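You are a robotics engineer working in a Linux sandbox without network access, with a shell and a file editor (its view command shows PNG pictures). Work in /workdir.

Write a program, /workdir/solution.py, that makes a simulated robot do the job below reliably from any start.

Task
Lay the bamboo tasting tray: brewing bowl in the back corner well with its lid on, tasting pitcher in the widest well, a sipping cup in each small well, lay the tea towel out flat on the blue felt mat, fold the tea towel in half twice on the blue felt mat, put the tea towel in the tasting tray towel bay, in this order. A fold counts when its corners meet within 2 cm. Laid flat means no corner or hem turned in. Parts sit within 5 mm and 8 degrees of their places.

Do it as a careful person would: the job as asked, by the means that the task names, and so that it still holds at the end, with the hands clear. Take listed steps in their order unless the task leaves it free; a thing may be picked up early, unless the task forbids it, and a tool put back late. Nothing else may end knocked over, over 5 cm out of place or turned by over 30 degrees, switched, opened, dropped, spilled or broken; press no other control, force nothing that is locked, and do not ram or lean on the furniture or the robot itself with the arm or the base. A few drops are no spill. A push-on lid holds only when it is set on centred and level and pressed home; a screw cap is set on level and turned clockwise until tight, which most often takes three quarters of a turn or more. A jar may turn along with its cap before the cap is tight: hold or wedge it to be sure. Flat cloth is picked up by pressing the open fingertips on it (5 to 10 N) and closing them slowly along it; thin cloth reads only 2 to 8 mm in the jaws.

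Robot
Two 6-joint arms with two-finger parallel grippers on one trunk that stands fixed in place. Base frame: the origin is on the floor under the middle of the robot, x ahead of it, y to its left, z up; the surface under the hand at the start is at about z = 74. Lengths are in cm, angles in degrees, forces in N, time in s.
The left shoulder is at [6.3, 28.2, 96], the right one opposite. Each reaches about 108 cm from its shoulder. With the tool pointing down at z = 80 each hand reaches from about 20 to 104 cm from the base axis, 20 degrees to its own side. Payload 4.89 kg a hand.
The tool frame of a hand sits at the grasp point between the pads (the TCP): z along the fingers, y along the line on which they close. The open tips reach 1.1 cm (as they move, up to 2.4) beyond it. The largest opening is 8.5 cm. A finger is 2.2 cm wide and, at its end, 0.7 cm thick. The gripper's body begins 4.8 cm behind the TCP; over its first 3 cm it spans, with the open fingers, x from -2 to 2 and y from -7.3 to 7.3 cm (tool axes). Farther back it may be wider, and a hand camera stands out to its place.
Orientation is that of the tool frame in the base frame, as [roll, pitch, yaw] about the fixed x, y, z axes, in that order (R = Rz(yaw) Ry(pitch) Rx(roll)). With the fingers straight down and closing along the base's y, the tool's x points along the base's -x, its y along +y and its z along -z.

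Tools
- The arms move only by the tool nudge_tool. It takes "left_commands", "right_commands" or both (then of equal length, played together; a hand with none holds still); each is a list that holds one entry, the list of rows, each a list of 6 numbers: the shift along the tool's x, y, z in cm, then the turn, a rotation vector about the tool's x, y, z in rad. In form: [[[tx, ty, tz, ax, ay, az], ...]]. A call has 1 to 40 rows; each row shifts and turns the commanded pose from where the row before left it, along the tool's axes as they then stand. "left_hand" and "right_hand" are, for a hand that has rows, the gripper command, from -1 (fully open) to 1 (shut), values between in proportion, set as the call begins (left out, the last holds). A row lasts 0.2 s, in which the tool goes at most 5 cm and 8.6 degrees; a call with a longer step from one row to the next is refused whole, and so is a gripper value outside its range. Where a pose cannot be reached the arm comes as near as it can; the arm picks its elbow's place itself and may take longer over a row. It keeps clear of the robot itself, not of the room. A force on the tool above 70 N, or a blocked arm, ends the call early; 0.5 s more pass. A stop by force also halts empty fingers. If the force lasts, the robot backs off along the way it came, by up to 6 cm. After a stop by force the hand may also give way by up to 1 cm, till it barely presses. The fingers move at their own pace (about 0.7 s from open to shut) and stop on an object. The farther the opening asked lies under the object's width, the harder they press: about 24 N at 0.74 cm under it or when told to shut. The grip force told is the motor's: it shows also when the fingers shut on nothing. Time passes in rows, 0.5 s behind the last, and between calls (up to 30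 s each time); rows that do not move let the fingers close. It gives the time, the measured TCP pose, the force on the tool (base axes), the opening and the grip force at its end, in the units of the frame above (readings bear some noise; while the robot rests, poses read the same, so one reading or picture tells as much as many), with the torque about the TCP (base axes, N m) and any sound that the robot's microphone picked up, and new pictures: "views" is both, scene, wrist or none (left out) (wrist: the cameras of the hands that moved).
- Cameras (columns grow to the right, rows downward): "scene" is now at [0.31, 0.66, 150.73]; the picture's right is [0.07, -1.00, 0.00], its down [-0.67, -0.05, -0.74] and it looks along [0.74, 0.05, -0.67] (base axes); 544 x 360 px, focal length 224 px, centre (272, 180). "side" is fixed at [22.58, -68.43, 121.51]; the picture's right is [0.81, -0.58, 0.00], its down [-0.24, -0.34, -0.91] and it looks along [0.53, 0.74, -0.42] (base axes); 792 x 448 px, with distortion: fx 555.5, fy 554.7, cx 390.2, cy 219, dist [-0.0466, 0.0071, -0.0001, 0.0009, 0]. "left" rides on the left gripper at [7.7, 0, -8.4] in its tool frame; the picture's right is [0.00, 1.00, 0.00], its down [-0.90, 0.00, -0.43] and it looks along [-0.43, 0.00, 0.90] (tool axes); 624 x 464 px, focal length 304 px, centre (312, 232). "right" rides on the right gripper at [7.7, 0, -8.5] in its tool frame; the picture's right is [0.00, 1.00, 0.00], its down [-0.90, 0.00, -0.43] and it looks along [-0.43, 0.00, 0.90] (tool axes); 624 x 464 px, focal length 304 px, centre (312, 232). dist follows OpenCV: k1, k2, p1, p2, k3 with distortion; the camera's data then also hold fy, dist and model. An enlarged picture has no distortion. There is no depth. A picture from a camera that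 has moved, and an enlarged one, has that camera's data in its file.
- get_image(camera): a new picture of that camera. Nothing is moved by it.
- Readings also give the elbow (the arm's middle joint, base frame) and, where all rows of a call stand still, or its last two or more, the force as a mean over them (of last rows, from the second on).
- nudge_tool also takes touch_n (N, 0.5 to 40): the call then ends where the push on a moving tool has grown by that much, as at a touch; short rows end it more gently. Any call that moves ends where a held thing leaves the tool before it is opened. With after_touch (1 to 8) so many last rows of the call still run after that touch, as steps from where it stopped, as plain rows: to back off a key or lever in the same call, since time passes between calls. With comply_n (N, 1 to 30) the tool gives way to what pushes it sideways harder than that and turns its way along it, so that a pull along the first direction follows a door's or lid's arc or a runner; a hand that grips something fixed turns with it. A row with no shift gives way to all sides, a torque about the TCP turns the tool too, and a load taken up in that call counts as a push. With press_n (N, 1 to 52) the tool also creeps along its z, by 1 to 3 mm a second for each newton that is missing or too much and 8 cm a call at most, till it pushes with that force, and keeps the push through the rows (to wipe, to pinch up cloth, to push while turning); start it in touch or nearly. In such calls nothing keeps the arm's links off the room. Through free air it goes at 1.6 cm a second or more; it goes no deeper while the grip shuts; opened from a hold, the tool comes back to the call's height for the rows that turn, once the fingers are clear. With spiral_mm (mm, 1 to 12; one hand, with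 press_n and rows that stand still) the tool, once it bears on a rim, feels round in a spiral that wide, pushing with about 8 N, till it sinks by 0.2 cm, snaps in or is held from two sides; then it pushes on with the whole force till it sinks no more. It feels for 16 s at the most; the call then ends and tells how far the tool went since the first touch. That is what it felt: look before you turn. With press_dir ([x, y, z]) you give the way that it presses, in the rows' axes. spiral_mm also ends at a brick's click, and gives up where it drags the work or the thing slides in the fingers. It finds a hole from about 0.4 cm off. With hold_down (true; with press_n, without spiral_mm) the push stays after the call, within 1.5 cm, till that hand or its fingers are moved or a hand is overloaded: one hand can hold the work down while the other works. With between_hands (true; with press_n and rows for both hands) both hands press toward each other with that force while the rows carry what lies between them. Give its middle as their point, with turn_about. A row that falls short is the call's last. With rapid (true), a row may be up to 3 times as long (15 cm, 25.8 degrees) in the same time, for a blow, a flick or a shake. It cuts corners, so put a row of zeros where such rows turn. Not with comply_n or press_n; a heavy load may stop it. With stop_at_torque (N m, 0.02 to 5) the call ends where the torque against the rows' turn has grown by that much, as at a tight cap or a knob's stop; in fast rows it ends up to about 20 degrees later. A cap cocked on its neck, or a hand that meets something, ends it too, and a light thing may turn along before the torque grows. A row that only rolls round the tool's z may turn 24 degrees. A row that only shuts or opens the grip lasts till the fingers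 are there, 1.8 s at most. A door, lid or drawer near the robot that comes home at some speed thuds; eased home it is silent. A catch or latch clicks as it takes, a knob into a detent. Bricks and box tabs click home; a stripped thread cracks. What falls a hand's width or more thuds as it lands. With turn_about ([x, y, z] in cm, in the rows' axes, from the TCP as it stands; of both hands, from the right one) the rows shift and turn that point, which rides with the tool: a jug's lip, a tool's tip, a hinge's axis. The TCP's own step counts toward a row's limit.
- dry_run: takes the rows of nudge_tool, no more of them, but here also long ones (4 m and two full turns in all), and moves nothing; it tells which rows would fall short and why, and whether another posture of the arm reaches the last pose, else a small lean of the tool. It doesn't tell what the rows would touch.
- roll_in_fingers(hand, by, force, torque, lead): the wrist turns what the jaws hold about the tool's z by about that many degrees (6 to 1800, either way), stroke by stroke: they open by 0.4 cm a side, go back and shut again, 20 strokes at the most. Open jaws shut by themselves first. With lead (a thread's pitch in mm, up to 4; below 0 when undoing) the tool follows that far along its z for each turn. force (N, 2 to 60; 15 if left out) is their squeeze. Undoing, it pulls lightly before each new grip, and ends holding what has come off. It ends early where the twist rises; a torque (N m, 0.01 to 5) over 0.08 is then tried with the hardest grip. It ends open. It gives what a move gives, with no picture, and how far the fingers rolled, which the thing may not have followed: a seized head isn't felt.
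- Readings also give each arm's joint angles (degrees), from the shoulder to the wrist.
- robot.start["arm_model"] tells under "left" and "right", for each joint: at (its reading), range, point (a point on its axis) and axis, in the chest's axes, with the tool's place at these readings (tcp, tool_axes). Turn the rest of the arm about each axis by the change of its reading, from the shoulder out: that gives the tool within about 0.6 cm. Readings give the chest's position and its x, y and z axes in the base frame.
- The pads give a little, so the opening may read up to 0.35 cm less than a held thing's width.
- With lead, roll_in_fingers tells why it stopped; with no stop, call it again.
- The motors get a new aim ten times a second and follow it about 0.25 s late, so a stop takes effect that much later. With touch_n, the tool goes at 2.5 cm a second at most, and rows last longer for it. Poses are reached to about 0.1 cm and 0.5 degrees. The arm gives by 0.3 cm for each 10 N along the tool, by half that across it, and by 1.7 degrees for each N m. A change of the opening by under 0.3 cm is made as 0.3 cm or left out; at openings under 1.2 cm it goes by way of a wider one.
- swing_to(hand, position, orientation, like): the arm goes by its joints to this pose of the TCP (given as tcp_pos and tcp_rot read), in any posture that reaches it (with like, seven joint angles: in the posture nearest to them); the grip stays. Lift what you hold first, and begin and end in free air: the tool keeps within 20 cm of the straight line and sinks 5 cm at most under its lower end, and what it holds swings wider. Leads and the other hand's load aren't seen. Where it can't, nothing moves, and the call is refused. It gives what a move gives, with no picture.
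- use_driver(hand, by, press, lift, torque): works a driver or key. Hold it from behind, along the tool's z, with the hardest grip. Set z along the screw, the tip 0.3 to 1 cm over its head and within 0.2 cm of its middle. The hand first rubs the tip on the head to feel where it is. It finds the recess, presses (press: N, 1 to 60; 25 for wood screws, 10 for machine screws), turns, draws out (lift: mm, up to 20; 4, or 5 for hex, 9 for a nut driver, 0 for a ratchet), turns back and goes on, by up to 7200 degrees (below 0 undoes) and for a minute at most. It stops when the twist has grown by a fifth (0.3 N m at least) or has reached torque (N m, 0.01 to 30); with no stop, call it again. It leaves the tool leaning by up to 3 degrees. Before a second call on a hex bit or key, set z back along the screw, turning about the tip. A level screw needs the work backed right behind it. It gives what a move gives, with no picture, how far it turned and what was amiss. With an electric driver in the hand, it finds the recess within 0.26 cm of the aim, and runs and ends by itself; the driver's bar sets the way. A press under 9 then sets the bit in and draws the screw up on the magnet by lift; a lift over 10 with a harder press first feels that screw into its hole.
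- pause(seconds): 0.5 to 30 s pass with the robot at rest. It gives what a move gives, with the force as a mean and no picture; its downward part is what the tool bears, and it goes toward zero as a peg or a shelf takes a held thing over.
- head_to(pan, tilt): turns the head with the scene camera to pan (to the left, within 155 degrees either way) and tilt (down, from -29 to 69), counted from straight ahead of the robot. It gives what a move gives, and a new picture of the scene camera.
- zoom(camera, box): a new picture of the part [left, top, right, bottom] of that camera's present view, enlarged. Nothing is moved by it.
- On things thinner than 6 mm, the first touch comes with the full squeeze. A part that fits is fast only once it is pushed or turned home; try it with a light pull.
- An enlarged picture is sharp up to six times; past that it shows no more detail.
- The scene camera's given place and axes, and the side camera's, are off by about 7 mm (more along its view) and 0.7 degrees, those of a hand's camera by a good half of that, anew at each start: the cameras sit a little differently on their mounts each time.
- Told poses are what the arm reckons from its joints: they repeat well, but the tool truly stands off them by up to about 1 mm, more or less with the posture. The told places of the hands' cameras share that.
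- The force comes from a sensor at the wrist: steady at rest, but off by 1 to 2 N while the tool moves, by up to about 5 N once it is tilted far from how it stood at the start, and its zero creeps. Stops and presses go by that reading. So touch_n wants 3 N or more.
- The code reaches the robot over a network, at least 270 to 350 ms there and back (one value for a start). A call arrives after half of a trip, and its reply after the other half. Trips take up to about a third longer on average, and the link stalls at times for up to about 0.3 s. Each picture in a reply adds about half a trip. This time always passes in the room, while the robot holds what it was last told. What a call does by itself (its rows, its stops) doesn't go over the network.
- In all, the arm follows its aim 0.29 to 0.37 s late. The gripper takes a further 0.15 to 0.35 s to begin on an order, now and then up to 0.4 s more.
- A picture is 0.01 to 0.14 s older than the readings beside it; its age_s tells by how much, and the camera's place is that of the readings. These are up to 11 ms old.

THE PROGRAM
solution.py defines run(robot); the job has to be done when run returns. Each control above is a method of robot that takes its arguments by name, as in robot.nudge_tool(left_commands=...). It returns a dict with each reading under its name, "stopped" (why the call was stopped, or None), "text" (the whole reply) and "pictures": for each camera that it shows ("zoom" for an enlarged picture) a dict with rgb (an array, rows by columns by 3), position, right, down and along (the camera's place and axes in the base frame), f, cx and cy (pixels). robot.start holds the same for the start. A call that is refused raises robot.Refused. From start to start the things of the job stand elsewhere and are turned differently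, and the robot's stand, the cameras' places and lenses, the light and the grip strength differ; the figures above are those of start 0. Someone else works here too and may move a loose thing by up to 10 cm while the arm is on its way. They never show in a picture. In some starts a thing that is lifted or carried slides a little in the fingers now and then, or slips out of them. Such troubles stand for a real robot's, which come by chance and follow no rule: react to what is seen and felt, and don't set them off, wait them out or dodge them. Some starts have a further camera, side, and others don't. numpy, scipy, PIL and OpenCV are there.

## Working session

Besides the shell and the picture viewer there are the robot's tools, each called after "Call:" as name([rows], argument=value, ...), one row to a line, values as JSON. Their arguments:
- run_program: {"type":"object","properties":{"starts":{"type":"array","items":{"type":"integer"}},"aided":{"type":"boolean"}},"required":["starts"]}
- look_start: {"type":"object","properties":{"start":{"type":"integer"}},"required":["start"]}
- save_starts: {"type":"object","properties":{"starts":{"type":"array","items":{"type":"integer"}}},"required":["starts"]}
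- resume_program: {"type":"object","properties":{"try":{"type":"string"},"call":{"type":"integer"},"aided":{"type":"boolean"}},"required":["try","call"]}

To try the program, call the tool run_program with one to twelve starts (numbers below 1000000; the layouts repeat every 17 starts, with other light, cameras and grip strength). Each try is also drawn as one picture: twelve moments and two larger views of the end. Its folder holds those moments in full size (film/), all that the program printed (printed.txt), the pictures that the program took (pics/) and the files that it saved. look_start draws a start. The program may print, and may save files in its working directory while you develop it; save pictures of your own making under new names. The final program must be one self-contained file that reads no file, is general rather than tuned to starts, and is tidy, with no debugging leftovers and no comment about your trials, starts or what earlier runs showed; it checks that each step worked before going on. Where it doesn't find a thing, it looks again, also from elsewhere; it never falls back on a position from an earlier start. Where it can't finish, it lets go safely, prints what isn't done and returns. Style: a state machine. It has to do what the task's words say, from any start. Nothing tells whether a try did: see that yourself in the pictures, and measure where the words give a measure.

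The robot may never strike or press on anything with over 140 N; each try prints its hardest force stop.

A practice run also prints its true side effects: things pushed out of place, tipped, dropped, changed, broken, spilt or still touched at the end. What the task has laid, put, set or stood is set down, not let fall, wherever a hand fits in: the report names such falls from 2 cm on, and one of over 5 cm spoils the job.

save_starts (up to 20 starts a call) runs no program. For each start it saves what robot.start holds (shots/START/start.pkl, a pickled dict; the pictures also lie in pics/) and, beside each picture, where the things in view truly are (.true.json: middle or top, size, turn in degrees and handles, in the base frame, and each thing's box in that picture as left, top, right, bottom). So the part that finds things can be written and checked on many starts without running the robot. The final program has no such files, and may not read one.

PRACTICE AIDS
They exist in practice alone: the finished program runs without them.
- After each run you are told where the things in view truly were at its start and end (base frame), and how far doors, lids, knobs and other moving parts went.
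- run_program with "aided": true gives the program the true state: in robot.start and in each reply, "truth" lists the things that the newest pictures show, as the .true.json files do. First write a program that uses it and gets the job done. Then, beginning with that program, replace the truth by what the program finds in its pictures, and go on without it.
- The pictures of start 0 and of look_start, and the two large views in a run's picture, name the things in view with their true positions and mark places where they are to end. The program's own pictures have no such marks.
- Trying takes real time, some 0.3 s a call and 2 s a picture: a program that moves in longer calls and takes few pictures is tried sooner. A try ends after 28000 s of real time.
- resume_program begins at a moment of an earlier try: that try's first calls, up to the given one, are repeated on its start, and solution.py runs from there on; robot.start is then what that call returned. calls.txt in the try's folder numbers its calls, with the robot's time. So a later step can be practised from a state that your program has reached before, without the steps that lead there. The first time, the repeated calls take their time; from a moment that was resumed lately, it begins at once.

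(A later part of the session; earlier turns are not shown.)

Call:
run_program(starts=[100,101,102,103,104,105,106,107,108,109])

```text
start 100: the program ran to its end; ended at 645 s after 310 calls; force stops 0; side effects: none; picture: runs/040_start100/film.png
truly, at the start (base frame, cm): bamboo tasting tray middle [74.5, 31.7, 75.1], turned -92.0 degrees; brewing bowl middle [91.9, 49.5, 76.4], turned 23.0 degrees; tasting pitcher middle [90.9, 27.7, 76.4], turned -5.0 degrees; sipping cup middle [90.9, 19.9, 75.4], turned -17.0 degrees; sipping cup middle [102.3, 14.4, 75.4], turned -4.0 degrees; brewing bowl lid middle [91.9, 38.4, 75.3], turned 27.0 degrees; tea towel middle [77.4, -31.9, 75.4], its own corners [[80.0, -33.5, 74.1], [85.5, -37.3, 74.1], [72.6, -39.1, 74.1], [66.9, -22.2, 74.7]], 37% lying open; blue felt mat top [81.0, -5.5, 74.4], turned -90.0 degrees; tasting tray towel bay top [74.3, 24.9, 74.6], turned -92.0 degrees
truly, at the end (base frame, cm): bamboo tasting tray middle [74.5, 31.7, 75.1], turned -92.0 degrees; brewing bowl middle [79.7, 45.1, 77.7], turned 23.0 degrees; tasting pitcher middle [79.7, 38.3, 77.8], turned -4.0 degrees; sipping cup middle [69.9, 45.4, 76.7], turned -46.0 degrees; sipping cup middle [69.7, 38.7, 76.7], turned 86.0 degrees; brewing bowl lid middle [79.6, 45.2, 80.8], turned 43.0 degrees; tea towel middle [74.9, 24.7, 75.1], its own corners [[67.7, 18.1, 75.0], [68.3, 18.3, 74.9], [68.1, 18.3, 74.7], [68.0, 18.1, 75.2]], 25% lying open; blue felt mat top [81.0, -5.5, 74.4], turned -90.0 degrees; tasting tray towel bay top [74.3, 24.9, 74.6], turned -92.0 degrees; bamboo size sign middle [74.0, -56.0, 80.9], turned -85.0 degrees; folded green t-shirt middle [74.3, -55.7, 77.1], turned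 -89.0 degrees; folded green t-shirt middle [75.4, -56.4, 75.0], turned -91.0 degrees; lacquer tray middle [94.5, -55.0, 74.6], turned -90.0 degrees
Done.

start 101: the program ran to its end; ended at 681 s after 315 calls; force stops 0; side effects: none; picture: runs/040_start101/film.png
truly, at the start (base frame, cm): bamboo tasting tray middle [72.1, 30.2, 75.1], turned -92.0 degrees; brewing bowl middle [94.3, 45.8, 76.4], turned -1.0 degrees; tasting pitcher middle [90.1, 26.1, 76.4], turned -25.0 degrees; sipping cup middle [90.1, 14.0, 75.4], turned -12.0 degrees; sipping cup middle [102.8, 13.1, 75.4], turned 21.0 degrees; brewing bowl lid middle [95.5, 36.0, 75.3], turned 27.0 degrees; tea towel middle [77.4, -31.9, 75.4], its own corners [[80.0, -33.5, 74.1], [85.5, -37.3, 74.1], [72.6, -39.1, 74.1], [66.9, -22.2, 74.7]], 37% lying open; blue felt mat top [81.0, -5.5, 74.4], turned -90.0 degrees; tasting tray towel bay top [72.0, 23.4, 74.6], turned -92.0 degrees
truly, at the end (base frame, cm): bamboo tasting tray middle [72.1, 30.2, 75.1], turned -92.0 degrees; brewing bowl middle [77.3, 43.5, 77.7], turned 1.0 degrees; tasting pitcher middle [77.2, 36.8, 77.7], turned 2.0 degrees; sipping cup middle [67.6, 43.9, 76.7], turned -44.0 degrees; sipping cup middle [67.2, 37.1, 76.7], turned 81.0 degrees; brewing bowl lid middle [77.2, 43.4, 80.8], turned 26.0 degrees; tea towel middle [71.6, 23.8, 75.0], its own corners [[64.7, 16.8, 74.9], [65.7, 17.1, 74.8], [65.4, 17.1, 74.7], [65.2, 16.7, 75.2]], 25% lying open; blue felt mat top [81.0, -5.5, 74.4], turned -90.0 degrees; tasting tray towel bay top [71.9, 23.4, 74.6], turned -92.0 degrees; bamboo size sign middle [74.0, -56.0, 80.9], turned -85.0 degrees; folded green t-shirt middle [74.3, -55.7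, 77.1], turned -89.0 degrees; folded green t-shirt middle [75.4, -56.4, 75.0], turned -91.0 degrees; lacquer tray middle [94.5, -55.0, 74.6], turned -90.0 degrees
carry_thing: stopped in row 5 (left hand): the held thing left the tool; the commanded pose is now the measured one
Done.

start 102: the program ran to its end; ended at 614 s after 309 calls; force stops 0; side effects: none; picture: runs/040_start102/film.png
truly, at the start (base frame, cm): bamboo tasting tray middle [73.7, 30.3, 75.1], turned -91.0 degrees; brewing bowl middle [91.9, 48.8, 76.4], turned -7.0 degrees; tasting pitcher middle [90.9, 25.2, 76.4], turned -3.0 degrees; sipping cup middle [91.5, 16.2, 75.4], turned 2.0 degrees; sipping cup middle [104.1, 18.1, 75.4], turned -13.0 degrees; brewing bowl lid middle [96.8, 34.3, 75.3], turned 4.0 degrees; tea towel middle [77.4, -31.9, 75.4], its own corners [[80.0, -33.5, 74.1], [85.5, -37.3, 74.1], [72.6, -39.1, 74.1], [66.9, -22.2, 74.7]], 37% lying open; blue felt mat top [81.0, -5.5, 74.4], turned -90.0 degrees; tasting tray towel bay top [73.6, 23.5, 74.6], turned -91.0 degrees
truly, at the end (base frame, cm): bamboo tasting tray middle [73.7, 30.3, 75.1], turned -91.0 degrees; brewing bowl middle [79.0, 43.8, 77.7], turned 9.0 degrees; tasting pitcher middle [78.7, 36.9, 77.7], turned -1.0 degrees; sipping cup middle [69.0, 43.9, 76.7], turned 2.0 degrees; sipping cup middle [68.8, 37.1, 76.7], turned 62.0 degrees; brewing bowl lid middle [79.0, 43.7, 80.8], turned 18.0 degrees; tea towel middle [73.7, 23.8, 75.0], its own corners [[67.1, 16.8, 75.0], [67.3, 17.2, 74.9], [67.2, 17.0, 74.7], [67.6, 16.8, 75.2]], 24% lying open; blue felt mat top [81.0, -5.5, 74.4], turned -90.0 degrees; tasting tray towel bay top [73.5, 23.5, 74.6],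 turned -91.0 degrees; bamboo size sign middle [74.0, -56.0, 80.9], turned -85.0 degrees; folded green t-shirt middle [74.3, -55.7, 77.1], turned -89.0 degrees; folded green t-shirt middle [75.4, -56.4, 75.0], turned -91.0 degrees; lacquer tray middle [94.5, -55.0, 74.6], turned -90.0 degrees
Done.

start 103: the program ran to its end; ended at 627 s after 299 calls; force stops 0; side effects: none; picture: runs/040_start103/film.png
truly, at the start (base frame, cm): bamboo tasting tray middle [72.2, 36.6, 75.1], turned -86.0 degrees; brewing bowl middle [93.8, 48.5, 76.4], turned 17.0 degrees; tasting pitcher middle [94.2, 27.5, 76.4], turned -7.0 degrees; sipping cup middle [89.0, 16.7, 75.4], turned 9.0 degrees; sipping cup middle [104.8, 15.4, 75.4], turned -21.0 degrees; brewing bowl lid middle [96.0, 35.7, 75.3], turned 3.0 degrees; tea towel middle [77.4, -31.9, 75.4], its own corners [[80.0, -33.5, 74.1], [85.5, -37.3, 74.1], [72.6, -39.1, 74.1], [66.9, -22.2, 74.7]], 37% lying open; blue felt mat top [81.0, -5.5, 74.4], turned -90.0 degrees; tasting tray towel bay top [72.7, 29.8, 74.6], turned -86.0 degrees; bamboo size sign middle [74.0, -56.0, 80.9], turned -85.0 degrees; folded green t-shirt middle [74.3, -55.7, 77.1], turned -89.0 degrees; folded green t-shirt middle [75.4, -56.4, 75.0], turned -91.0 degrees
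truly, at the end (base frame, cm): bamboo tasting tray middle [72.2, 36.6, 75.1], turned -86.0 degrees; brewing bowl middle [76.1, 50.6, 77.7], turned 17.0 degrees; tasting pitcher middle [76.6, 43.7, 77.7], turned 3.0 degrees; sipping cup middle [66.2, 49.8, 76.7], turned -4.0 degrees; sipping cup middle [66.7, 43.0, 76.7], turned 72.0 degrees; brewing bowl lid middle [76.0, 50.7, 80.8], turned 18.0 degrees; tea towel middle [72.5, 29.7, 75.1], its own corners [[65.9, 22.5, 75.0], [67.1, 22.5, 75.2], [67.1, 22.4, 74.9], [66.2, 22.5, 75.6]], 25% lying open; blue felt mat top [81.0, -5.5, 74.4], turned -90.0 degrees; tasting tray towel bay top [72.7, 29.8, 74.6], turned -86.0 degrees; bamboo size sign middle [74.0, -56.0, 80.9], turned -85.0 degrees; folded green t-shirt middle [74.3, -55.7, 77.1], turned -89.0 degrees; folded green t-shirt middle [75.4, -56.4, 75.0], turned -91.0 degrees; lacquer tray middle [94.5, -55.0, 74.6], turned -90.0 degrees
Done.

start 104: the program ran to its end; ended at 667 s after 330 calls; force stops 0; side effects: none; picture: runs/040_start104/film.png
truly, at the start (base frame, cm): bamboo tasting tray middle [74.0, 32.7, 75.1], turned -86.0 degrees; brewing bowl middle [93.2, 45.3, 76.4], turned 11.0 degrees; tasting pitcher middle [94.6, 27.7, 76.4], turned -10.0 degrees; sipping cup middle [90.8, 19.5, 75.4], turned -14.0 degrees; sipping cup middle [101.0, 17.4, 75.4], turned 21.0 degrees; brewing bowl lid middle [96.8, 35.9, 75.3], turned 2.0 degrees; tea towel middle [77.4, -31.9, 75.4], its own corners [[80.0, -33.5, 74.1], [85.5, -37.3, 74.1], [72.6, -39.1, 74.1], [66.9, -22.2, 74.7]], 37% lying open; blue felt mat top [81.0, -5.5, 74.4], turned -90.0 degrees; tasting tray towel bay top [74.4, 25.9, 74.6], turned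 -86.0 degrees
truly, at the end (base frame, cm): bamboo tasting tray middle [73.9, 32.6, 75.1], turned -86.0 degrees; brewing bowl middle [77.9, 46.7, 77.7], turned 11.0 degrees; tasting pitcher middle [78.4, 40.0, 77.8], turned 2.0 degrees; sipping cup middle [68.0, 45.8, 76.7], turned -30.0 degrees; sipping cup middle [68.6, 39.3, 76.7], turned 28.0 degrees; brewing bowl lid middle [77.7, 46.8, 80.8], turned 17.0 degrees; tea towel middle [75.0, 25.9, 75.1], its own corners [[67.3, 19.1, 74.7], [69.5, 19.5, 74.9], [69.2, 19.6, 74.7], [68.3, 18.9, 75.1]], 27% lying open; blue felt mat top [81.0, -5.5, 74.4], turned -90.0 degrees; tasting tray towel bay top [74.4, 25.9, 74.6], turned -86.0 degrees; bamboo size sign middle [74.0, -56.0, 80.9], turned -85.0 degrees; folded green t-shirt middle [74.3, -55.7, 77.1], turned -89.0 degrees; folded green t-shirt middle [75.4, -56.4, 75.0], turned -91.0 degrees; lacquer tray middle [94.5, -55.0, 74.6], turned -90.0 degrees
stow_square: the fingers did not catch all layers
Done.

start 105: the program ran to its end; ended at 674 s after 313 calls; force stops 0; side effects: none; picture: runs/040_start105/film.png
truly, at the start (base frame, cm): bamboo tasting tray middle [72.8, 36.4, 75.1], turned -96.0 degrees; brewing bowl middle [94.2, 49.5, 76.4], turned -22.0 degrees; tasting pitcher middle [92.6, 27.2, 76.4], turned -4.0 degrees; sipping cup middle [91.0, 15.9, 75.4], turned 3.0 degrees; sipping cup middle [103.6, 7.7, 75.4], turned -34.0 degrees; brewing bowl lid middle [95.3, 38.0, 75.3], turned -14.0 degrees; tea towel middle [77.4, -31.9, 75.4], its own corners [[80.0, -33.5, 74.1], [85.5, -37.3, 74.1], [72.6, -39.1, 74.1], [66.9, -22.2, 74.7]], 37% lying open; blue felt mat top [81.0, -5.5, 74.4], turned -90.0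 degrees; tasting tray towel bay top [72.1, 29.6, 74.6], turned -96.0 degrees; bamboo size sign middle [74.0, -56.0, 80.9], turned -85.0 degrees; folded green t-shirt middle [74.3, -55.7, 77.1], turned -89.0 degrees; folded green t-shirt middle [75.4, -56.4, 75.0], turned -91.0 degrees; lacquer tray middle [94.5, -55.0, 74.6], turned -90.0 degrees
truly, at the end (base frame, cm): bamboo tasting tray middle [72.8, 36.4, 75.1], turned -96.0 degrees; brewing bowl middle [79.1, 49.4, 77.7], turned -9.0 degrees; tasting pitcher middle [78.4, 42.7, 77.7], turned -6.0 degrees; sipping cup middle [69.1, 50.3, 76.7], turned 3.0 degrees; sipping cup middle [68.5, 43.8, 76.7], turned 56.0 degrees; brewing bowl lid middle [79.1, 49.3, 80.8], turned -15.0 degrees; tea towel middle [72.5, 29.9, 75.0], its own corners [[64.9, 23.9, 75.0], [65.5, 24.1, 74.9], [65.3, 23.9, 74.7], [65.1, 23.9, 75.4]], 26% lying open; blue felt mat top [81.0, -5.5, 74.4], turned -90.0 degrees; tasting tray towel bay top [72.0, 29.6, 74.6], turned -96.0 degrees; bamboo size sign middle [74.0, -56.0, 80.9], turned -85.0 degrees; folded green t-shirt middle [74.3, -55.7, 77.1], turned -89.0 degrees; folded green t-shirt middle [75.4, -56.4, 75.0], turned -91.0 degrees; lacquer tray middle [94.5, -55.0, 74.6], turned -90.0 degrees
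Done.

start 106: the program ran to its end; ended at 809 s after 443 calls; force stops 0; side effects: tt towel on the floor; picture: runs/040_start106/film.png
truly, at the start (base frame, cm): bamboo tasting tray middle [71.6, 35.5, 75.1], turned -88.0 degrees; brewing bowl middle [101.4, 36.8, 76.4], turned -3.0 degrees; tasting pitcher middle [87.8, 26.3, 76.4], turned 12.0 degrees; sipping cup middle [91.0, 16.3, 75.4], turned 5.0 degrees; sipping cup middle [96.4, 24.9, 75.4], turned -22.0 degrees; brewing bowl lid middle [91.4, 40.0, 75.3], turned 3.0 degrees; tea towel middle [77.4, -31.9, 75.4], its own corners [[80.0, -33.5, 74.1], [85.5, -37.3, 74.1], [72.6, -39.1, 74.1], [66.9, -22.2, 74.7]], 37% lying open; blue felt mat top [81.0, -5.5, 74.4], turned -90.0 degrees; tasting tray towel bay top [71.8, 28.7, 74.6], turned -88.0 degrees; bamboo size sign middle [74.0, -56.0, 80.9], turned -85.0 degrees; folded green t-shirt middle [74.3, -55.7, 77.1], turned -89.0 degrees
truly, at the end (base frame, cm): bamboo tasting tray middle [71.6, 35.5, 75.1], turned -88.0 degrees; brewing bowl middle [75.8, 49.3, 77.7], turned 38.0 degrees; tasting pitcher middle [76.3, 42.6, 77.7], turned 2.0 degrees; sipping cup middle [66.3, 42.2, 76.7], turned 5.0 degrees; sipping cup middle [66.1, 48.9, 76.7], turned -6.0 degrees; brewing bowl lid middle [75.8, 49.3, 80.8], turned 2.0 degrees; tea towel middle [55.8, -5.4, 1.4], its own corners [[62.8, -9.4, 0.2], [60.9, -13.4, 0.1], [59.7, -15.6, 0.2], [57.2, -8.3, 0.1]], 28% lying open; blue felt mat top [81.0, -5.5, 74.4], turned -90.0 degrees; tasting tray towel bay top [71.8, 28.7, 74.6], turned -88.0 degrees; bamboo size sign middle [74.0, -56.0, 80.9], turned -85.0 degrees; folded green t-shirt middle [74.3, -55.7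, 77.1], turned -89.0 degrees; folded green t-shirt middle [75.4, -56.4, 75.0], turned -91.0 degrees; lacquer tray middle [94.5, -55.0, 74.6], turned -90.0 degrees
 towel
inspect_towel: the towel is not to be seen
inspect_towel: no free way for the arm
inspect_towel: no free way for the arm
inspect_towel: no free way for the arm
inspect_towel: no free way for the arm
inspect_towel: no free way for the arm
inspect_towel: no free way for the arm
inspect_towel: no free way for the arm
inspect_towel: no free way for the arm
inspect_towel: no free way for the arm
inspect_towel: no free way for the arm
inspect_towel: no free way for the arm
inspect_towel: no free way for the arm
inspect_towel: no free way for the arm
inspect_towel: no free way for the arm
inspect_towel: no free way for the arm
inspect_towel: no free way for the arm
inspect_towel: no free way for the arm
inspect_towel: no free way for the arm
inspect_towel: no free way for the arm
inspect_towel: no free way for the arm
inspect_towel: no free way for the arm
inspect_towel: no free way for the arm
inspect_towel: no free way for the arm
inspect_towel: no free way for the arm
inspect_towel: no free way for the arm
inspect_towel: no free way for the arm
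inspect_towel: no free way for the arm
inspect_towel: no free way for the arm
inspect_towel: no free way for the arm
inspect_towel: no free way for the arm
inspect_towel: no free way for the arm
inspect_towel: no free way for the arm
inspect_towel: no free way for the arm
inspect_towel: no free way for the arm
inspect_towel: no free way for the arm
inspect_towel: no free way for the arm
inspect_towel: no free way for the arm
inspect_towel: no free way for the arm
inspect_towel: no free way for the arm
inspect_towel: no free way for the arm
inspect_towel: no free way for the arm
inspect_towel: no free way for the arm
inspect_towel: no free way for the arm
inspect_towel: no free way for the arm
inspect_towel: no free way for the arm
inspect_towel: no free way for the arm
inspect_towel: no free way for the arm
inspect_towel: no free way for the arm
inspect_towel: no free way for the arm
inspect_towel: no free way for the arm
inspect_towel: no free way for the arm
inspect_towel: no free way for the arm
inspect_towel: no free way for the arm
inspect_towel: no free way for the arm
inspect_towel: no free way for the arm
inspect_towel: no free way for the arm
inspect_towel: no free way for the arm
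inspect_towel: no free way for the arm
inspect_towel: no free way for the arm
inspect_towel: no free way for the arm
Not done: lay the towel out flat on the mat; fold the towel in half; fold it in half again; put it in the bay

start 107: the program ran to its end; ended at 620 s after 298 calls; force stops 0; side effects: none; picture: runs/040_start107/film.png
truly, at the start (base frame, cm): bamboo tasting tray middle [73.3, 36.4, 75.1], turned -94.0 degrees; brewing bowl middle [97.3, 47.7, 76.4], turned 16.0 degrees; tasting pitcher middle [94.0, 28.0, 76.4], turned 0.0 degrees; sipping cup middle [91.6, 17.1, 75.4], turned 4.0 degrees; sipping cup middle [100.4, 19.0, 75.4], turned 5.0 degrees; brewing bowl lid middle [97.5, 35.9, 75.3], turned 3.0 degrees; tea towel middle [77.4, -31.9, 75.4], its own corners [[80.0, -33.5, 74.1], [85.5, -37.3, 74.1], [72.6, -39.1, 74.1], [66.9, -22.2, 74.7]], 37% lying open; blue felt mat top [81.0, -5.5, 74.4], turned -90.0 degrees; tasting tray towel bay top [72.8, 29.6, 74.6], turned -94.0 degrees
truly, at the end (base frame, cm): bamboo tasting tray middle [73.3, 36.3, 75.1], turned -94.0 degrees; brewing bowl middle [79.3, 49.5, 77.7], turned 31.0 degrees; tasting pitcher middle [78.8, 42.7, 77.7], turned -4.0 degrees; sipping cup middle [69.3, 50.2, 76.7], turned 3.0 degrees; sipping cup middle [68.7, 43.5, 76.7], turned 64.0 degrees; brewing bowl lid middle [79.3, 49.6, 80.8], turned 18.0 degrees; tea towel middle [72.8, 29.8, 75.0], its own corners [[65.4, 23.4, 74.9], [66.1, 23.8, 74.9], [66.1, 23.7, 74.7], [65.9, 23.3, 75.3]], 25% lying open; blue felt mat top [81.0, -5.5, 74.4], turned -90.0 degrees; tasting tray towel bay top [72.7, 29.6, 74.6], turned -94.0 degrees; bamboo size sign middle [74.0, -56.0, 80.9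], turned -85.0 degrees; folded green t-shirt middle [74.3, -55.7, 77.1], turned -89.0 degrees; folded green t-shirt middle [75.4, -56.4, 75.0], turned -91.0 degrees; lacquer tray middle [94.5, -55.0, 74.6], turned -90.0 degrees
Done.

start 108: the program ran to its end; ended at 623 s after 295 calls; force stops 0; side effects: none; picture: runs/040_start108/film.png
truly, at the start (base frame, cm): bamboo tasting tray middle [72.8, 34.3, 75.1], turned -91.0 degrees; brewing bowl middle [97.0, 44.5, 76.4], turned -24.0 degrees; tasting pitcher middle [93.6, 26.7, 76.4], turned 4.0 degrees; sipping cup middle [89.1, 18.6, 75.4], turned -23.0 degrees; sipping cup middle [103.5, 18.4, 75.4], turned -5.0 degrees; brewing bowl lid middle [95.8, 35.2, 75.3], turned 4.0 degrees; tea towel middle [77.4, -31.9, 75.4], its own corners [[80.0, -33.5, 74.1], [85.5, -37.3, 74.1], [72.6, -39.1, 74.1], [66.9, -22.2, 74.7]], 37% lying open; blue felt mat top [81.0, -5.5, 74.4], turned -90.0 degrees; tasting tray towel bay top [72.6, 27.5, 74.6], turned -91.0 degrees; bamboo size sign middle [74.0, -56.0, 80.9], turned -85.0 degrees; folded green t-shirt middle [74.3, -55.7, 77.1], turned -89.0 degrees; folded green t-shirt middle [75.4, -56.4, 75.0], turned -91.0 degrees
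truly, at the end (base frame, cm): bamboo tasting tray middle [72.7, 34.3, 75.1], turned -91.0 degrees; brewing bowl middle [78.0, 47.8, 77.7], turned -9.0 degrees; tasting pitcher middle [77.9, 41.0, 77.7], turned -3.0 degrees; sipping cup middle [68.0, 48.0, 76.7], turned -37.0 degrees; sipping cup middle [67.9, 41.2, 76.7], turned 69.0 degrees; brewing bowl lid middle [77.9, 47.8, 80.8], turned 16.0 degrees; tea towel middle [72.9, 27.4, 75.1], its own corners [[65.8, 20.8, 75.0], [66.4, 20.8, 74.9], [66.3, 20.8, 74.7], [66.2, 20.8, 75.3]], 25% lying open; blue felt mat top [81.0, -5.5, 74.4], turned -90.0 degrees; tasting tray towel bay top [72.6, 27.5, 74.6], turned -91.0 degrees; bamboo size sign middle [74.0, -56.0, 80.9], turned -85.0 degrees; folded green t-shirt middle [74.3, -55.7, 77.1], turned -89.0 degrees; folded green t-shirt middle [75.4, -56.4, 75.0], turned -91.0 degrees; lacquer tray middle [94.5, -55.0, 74.6], turned -90.0 degrees
Done.

start 109: the program ran to its end; ended at 623 s after 310 calls; force stops 0; side effects: none; picture: runs/040_start109/film.png
truly, at the start (base frame, cm): bamboo tasting tray middle [74.0, 35.4, 75.1], turned -88.0 degrees; brewing bowl middle [92.3, 44.0, 76.4], turned 4.0 degrees; tasting pitcher middle [91.5, 27.5, 76.4], turned -6.0 degrees; sipping cup middle [90.3, 15.4, 75.4], turned -2.0 degrees; sipping cup middle [104.9, 16.1, 75.4], turned 22.0 degrees; brewing bowl lid middle [94.0, 35.7, 75.3], turned -6.0 degrees; tea towel middle [77.4, -31.9, 75.4], its own corners [[80.0, -33.5, 74.1], [85.5, -37.3, 74.1], [72.6, -39.1, 74.1], [66.9, -22.2, 74.7]], 37% lying open; blue felt mat top [81.0, -5.5, 74.4], turned -90.0 degrees; tasting tray towel bay top [74.2, 28.6, 74.6], turned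 -88.0 degrees; bamboo size sign middle [74.0, -56.0, 80.9], turned -85.0 degrees; folded green t-shirt middle [74.3, -55.7, 77.1], turned -89.0 degrees; folded green t-shirt middle [75.4, -56.4, 75.0], turned -91.0 degrees
truly, at the end (base frame, cm): bamboo tasting tray middle [74.0, 35.4, 75.1], turned -89.0 degrees; brewing bowl middle [78.6, 49.1, 77.7], turned -11.0 degrees; tasting pitcher middle [78.7, 42.3, 77.7], turned 3.0 degrees; sipping cup middle [68.6, 48.9, 76.7], turned -1.0 degrees; sipping cup middle [68.7, 42.1, 76.7], turned 111.0 degrees; brewing bowl lid middle [78.5, 49.0, 80.8], turned -6.0 degrees; tea towel middle [74.3, 28.8, 75.1], its own corners [[68.0, 22.2, 76.4], [67.8, 22.1, 76.0], [69.0, 21.7, 74.7], [68.7, 21.7, 76.6]], 25% lying open; blue felt mat top [81.0, -5.5, 74.4], turned -90.0 degrees; tasting tray towel bay top [74.2, 28.6, 74.6], turned -89.0 degrees; bamboo size sign middle [74.0, -56.0, 80.9], turned -85.0 degrees; folded green t-shirt middle [74.3, -55.7, 77.1], turned -89.0 degrees; folded green t-shirt middle [75.4, -56.4, 75.0], turned -91.0 degrees; lacquer tray middle [94.5, -55.0, 74.6], turned -90.0 degrees
Done.
```

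```bash
cd /workdir; ls runs/040_start106 runs/040_start106/film | head -40; uniq -c runs/040_start106/printed.txt | cut -c1-200; ls runs/040_start106/pics | tail -62 | tr '\n' ' '; sed -n '235,330p' runs/040_start106/calls.txt | cut -c1-150
```

```text
runs/040_start106:
calls.txt
film
film.png
pics
printed.txt
solution.py

runs/040_start106/film:
00_0s.png
01_34s.png
02_58s.png
03_101s.png
04_149s.png
05_218s.png
06_272s.png
07_375s.png
08_527s.png
09_655s.png
10_727s.png
11_809s.png
      1 stow_square: the fingers did not catch all layers
      1 spread_towel: the fingers did not catch the towel
      1 inspect_towel: the towel is not to be seen
     60 inspect_towel: no free way for the arm
      1 Not done: lay the towel out flat on the mat; fold the towel in half; fold it in half again; put it in the bay
269_right.json 269_right.png 271_left.json 271_left.png 272_right.json 272_right.png 281_left.json 281_left.png 282_right.json 282_right.png 289_left.json 289_left.png 291_left.json 291_left.png 293_left.json 293_left.png 295_left.json 295_left.png 298_left.json 298_left.png 299_right.json 299_right.png 306_left.json 306_left.png 307_right.json 307_right.png 309_left.json 309_left.png 310_right.json 310_right.png 318_left.json 318_left.png 319_right.json 319_right.png 321_left.json 321_left.png 322_right.json 322_right.png 336_left.json 336_left.png 337_right.json 337_right.png 339_left.json 339_left.png 340_right.json 340_right.png 347_left.json 347_left.png 348_right.json 348_right.png 350_left.json 350_left.png 352_right.json 352_right.png 356_right.json 356_right.png 364_left.json 364_left.png 365_right.json 365_right.png 369_scene.json 369_scene.png 235 470.2 s dry_run
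236 472.8 s nudge_tool
237 477.0 s nudge_tool
238 479.4 s nudge_tool
239 484.5 s nudge_tool
240 491.1 s nudge_tool
241 491.5 s get_image
242 492.0 s get_image
243 497.2 s nudge_tool
244 499.0 s nudge_tool
245 502.6 s nudge_tool
246 507.4 s nudge_tool
247 510.7 s nudge_tool
248 511.1 s get_image
249 513.2 s nudge_tool
250 513.6 s get_image
251 516.0 s nudge_tool
252 516.4 s get_image
253 518.6 s nudge_tool
254 518.9 s get_image
255 526.9 s nudge_tool
256 527.2 s get_image
257 527.8 s get_image
258 531.1 s nudge_tool
259 532.8 s nudge_tool
260 534.4 s nudge_tool
261 540.8 s nudge_tool
262 543.3 s nudge_tool
263 545.7 s nudge_tool
264 546.1 s get_image
265 546.6 s get_image
266 549.1 s nudge_tool
267 549.4 s get_image
268 549.9 s get_image
269 552.8 s nudge_tool
270 554.4 s nudge_tool
271 556.0 s nudge_tool
272 558.9 s nudge_tool
273 561.3 s nudge_tool
274 563.8 s nudge_tool
275 564.1 s get_image
276 564.6 s get_image
277 567.1 s nudge_tool
278 567.5 s get_image
279 568.1 s get_image
280 570.3 s nudge_tool
281 570.7 s dry_run
282 573.3 s nudge_tool
283 577.7 s nudge_tool
284 580.1 s nudge_tool
285 582.3 s nudge_tool
286 585.9 s nudge_tool
287 587.1 s nudge_tool
288 588.8 s nudge_tool
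289 590.0 s nudge_tool
290 591.6 s nudge_tool
291 595.1 s nudge_tool
292 595.4 s get_image
293 596.0 s get_image
294 598.7 s nudge_tool
295 599.1 s get_image
296 599.6 s get_image
297 602.4 s nudge_tool
298 604.0 s nudge_tool
299 605.7 s nudge_tool
300 608.1 s nudge_tool
301 610.5 s nudge_tool
302 613.2 s nudge_tool
303 613.5 s get_image
304 614.0 s get_image
305 616.6 s nudge_tool
306 617.0 s get_image
307 617.6 s get_image
308 621.6 s nudge_tool
309 625.4 s nudge_tool
310 628.1 s nudge_tool
311 628.5 s get_image
312 631.8 s nudge_tool
313 633.5 s nudge_tool
314 636.8 s nudge_tool
315 638.2 s nudge_tool
316 639.7 s nudge_tool
317 641.7 s nudge_tool
318 645.1 s nudge_tool
319 645.5 s get_image
320 646.0 s get_image
321 649.6 s nudge_tool
322 652.9 s nudge_tool
323 654.6 s head_to
324 656.0 s nudge_tool
325 657.2 s nudge_tool
326 658.5 s nudge_tool
327 659.8 s nudge_tool
328 661.2 s nudge_tool
329 662.4 s nudge_tool
330 663.7 s nudge_tool
```

View /workdir/runs/040_start106/film.png

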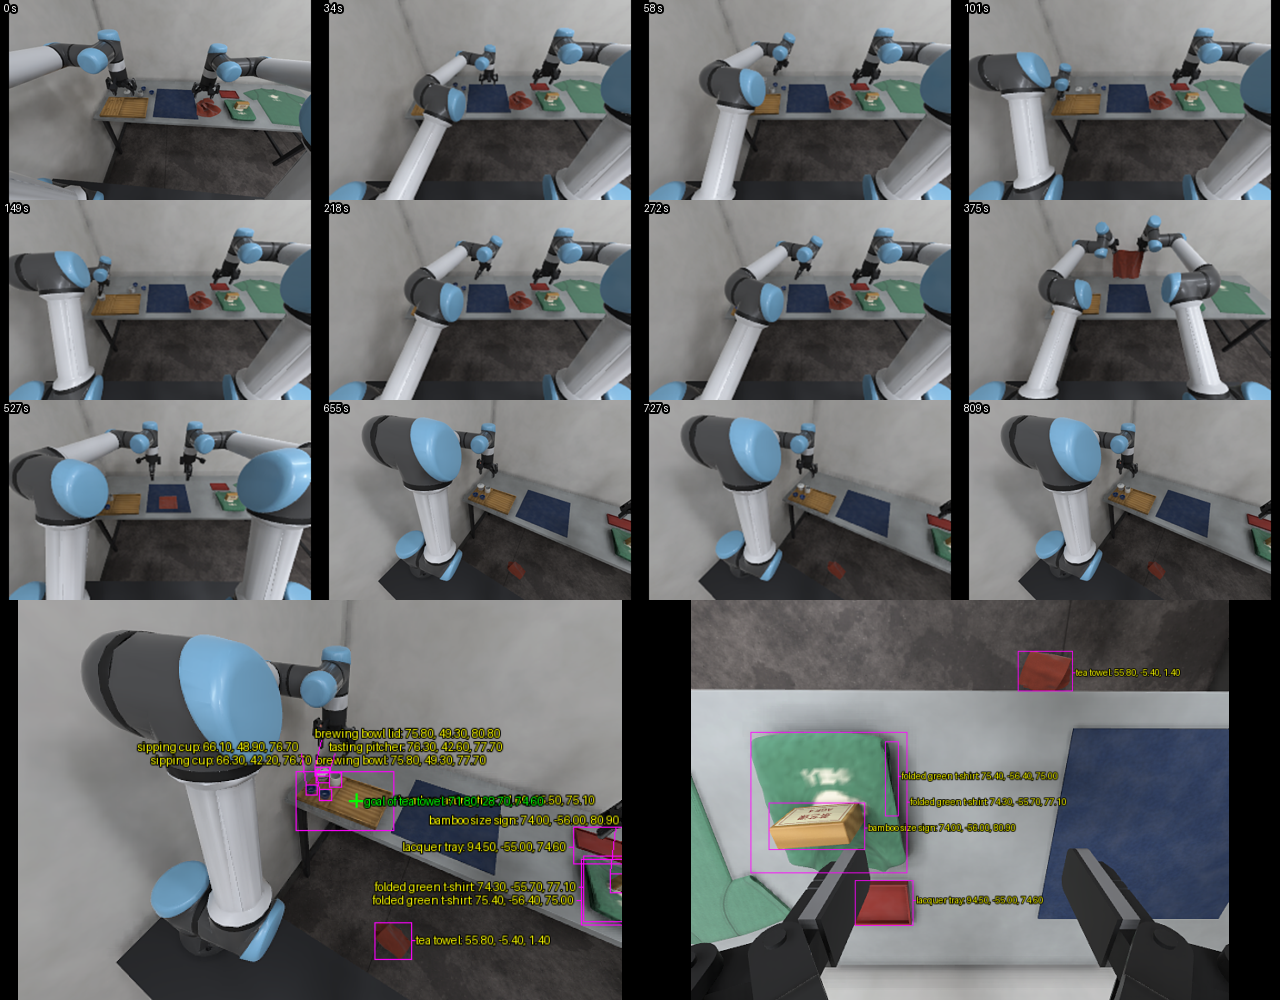

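```bash
cd /workdir/runs/040_start106/pics && python3 /workdir/tools/mont.py /workdir/out/m.png 4 390 299_right.png 307_right.png 309_left.png 310_right.png 319_right.png 321_left.png 322_right.png 337_right.png 339_left.png 340_right.png 348_right.png 350_left.png 352_right.png 356_right.png 364_left.png 365_right.png; cat /workdir/tools/mont.py | head -20
```

```text
import sys,cv2,numpy as np
out=sys.argv[1]; cols=int(sys.argv[2]); w=int(sys.argv[3])
ims=[]
for f in sys.argv[4:]:
    im=cv2.imread(f); h=int(im.shape[0]*w/im.shape[1])
    im=cv2.resize(im,(w,h),interpolation=cv2.INTER_AREA if w<im.shape[1] else cv2.INTER_CUBIC)
    cv2.putText(im,f[-28:],(3,12),0,0.4,(0,255,255),1)
    ims.append(im)
H=max(i.shape[0] for i in ims)
ims=[cv2.copyMakeBorder(i,0,H-i.shape[0],0,0,0) for i in ims]
while len(ims)%cols: ims.append(ims[0]*0)
cv2.imwrite(out,np.vstack([np.hstack(ims[i:i+cols]) for i in range(0,len(ims),cols)]))
```

View /workdir/out/m.png

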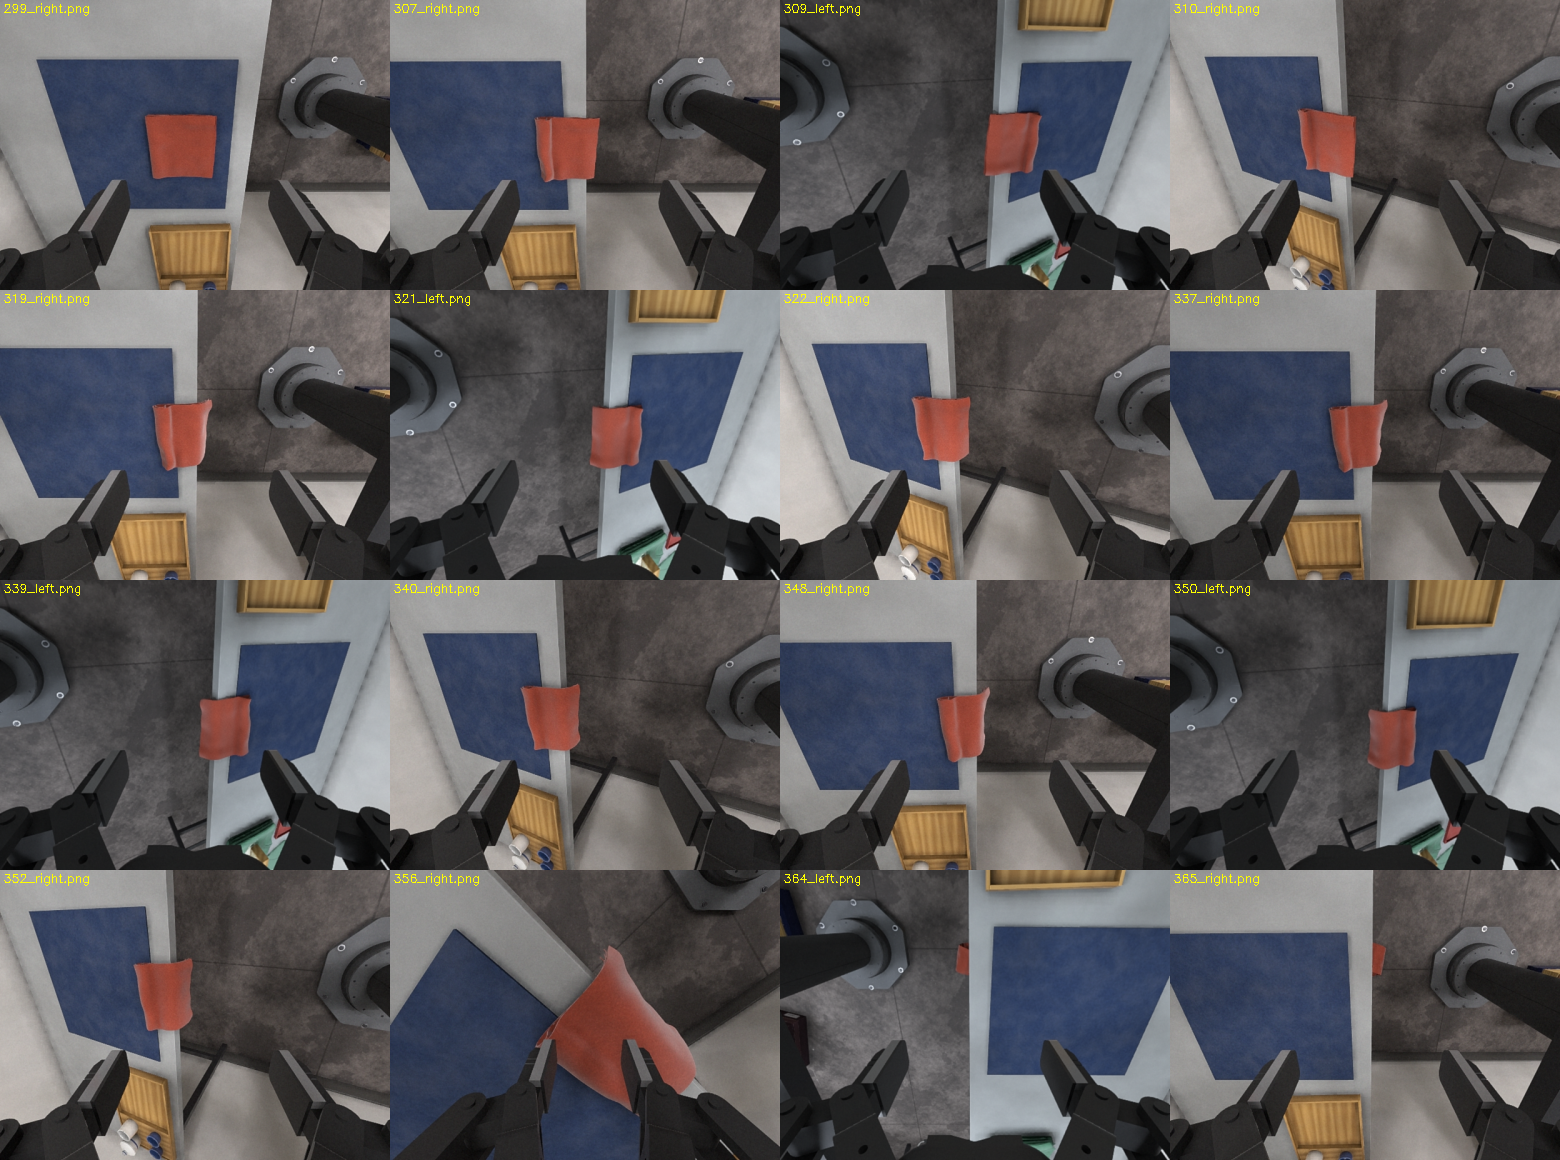

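```bash
cd /workdir; ls runs/040_start104/pics | grep png | tail -32 | tr '\n' ' '
```

```text
260_left.png 262_right.png 275_left.png 276_right.png 278_left.png 279_right.png 289_left.png 290_right.png 292_left.png 293_right.png 302_left.png 303_right.png 310_left.png 312_left.png 314_left.png 316_left.png 318_left.png 319_right.png 327_left.png 328_right.png 330_left.png 331_right.png 345_left.png 346_right.png 348_left.png 349_right.png 363_left.png 364_right.png 367_left.png 369_left.png 371_left.png 373_left.png 
```

```bash
cd /workdir; cd runs/040_start104/pics && python3 /workdir/tools/mont.py /workdir/out/m.png 4 390 319_right.png 328_right.png 330_left.png 331_right.png 346_right.png 348_left.png 349_right.png 364_right.png; cd ../..; for s in 100 101 102 103 105 107 108 109; do ls 040_start$s/pics | grep png | tail -12 | tr '\n' ' '; echo; done
```

```text
315_left.png 316_right.png 324_left.png 325_right.png 327_left.png 328_right.png 342_left.png 343_right.png 346_left.png 349_left.png 351_left.png 353_left.png 
319_left.png 320_right.png 328_left.png 329_right.png 331_left.png 332_right.png 346_left.png 347_right.png 350_left.png 352_left.png 354_left.png 356_left.png 
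313_left.png 314_right.png 321_left.png 322_right.png 325_left.png 326_right.png 340_left.png 341_right.png 344_left.png 346_left.png 348_left.png 350_left.png 
303_left.png 304_right.png 311_left.png 312_right.png 314_left.png 315_right.png 330_left.png 331_right.png 334_left.png 336_left.png 338_left.png 340_left.png 
317_left.png 318_right.png 326_left.png 327_right.png 329_left.png 330_right.png 344_left.png 345_right.png 348_left.png 350_left.png 352_left.png 354_left.png 
302_left.png 303_right.png 310_left.png 311_right.png 314_left.png 315_right.png 329_left.png 330_right.png 333_left.png 335_left.png 337_left.png 339_left.png 
299_left.png 300_right.png 307_left.png 308_right.png 310_left.png 311_right.png 325_left.png 326_right.png 330_left.png 332_left.png 334_left.png 336_left.png 
314_left.png 315_right.png 323_left.png 324_right.png 326_left.png 327_right.png 341_left.png 342_right.png 345_left.png 347_left.png 349_left.png 351_left.png 
```

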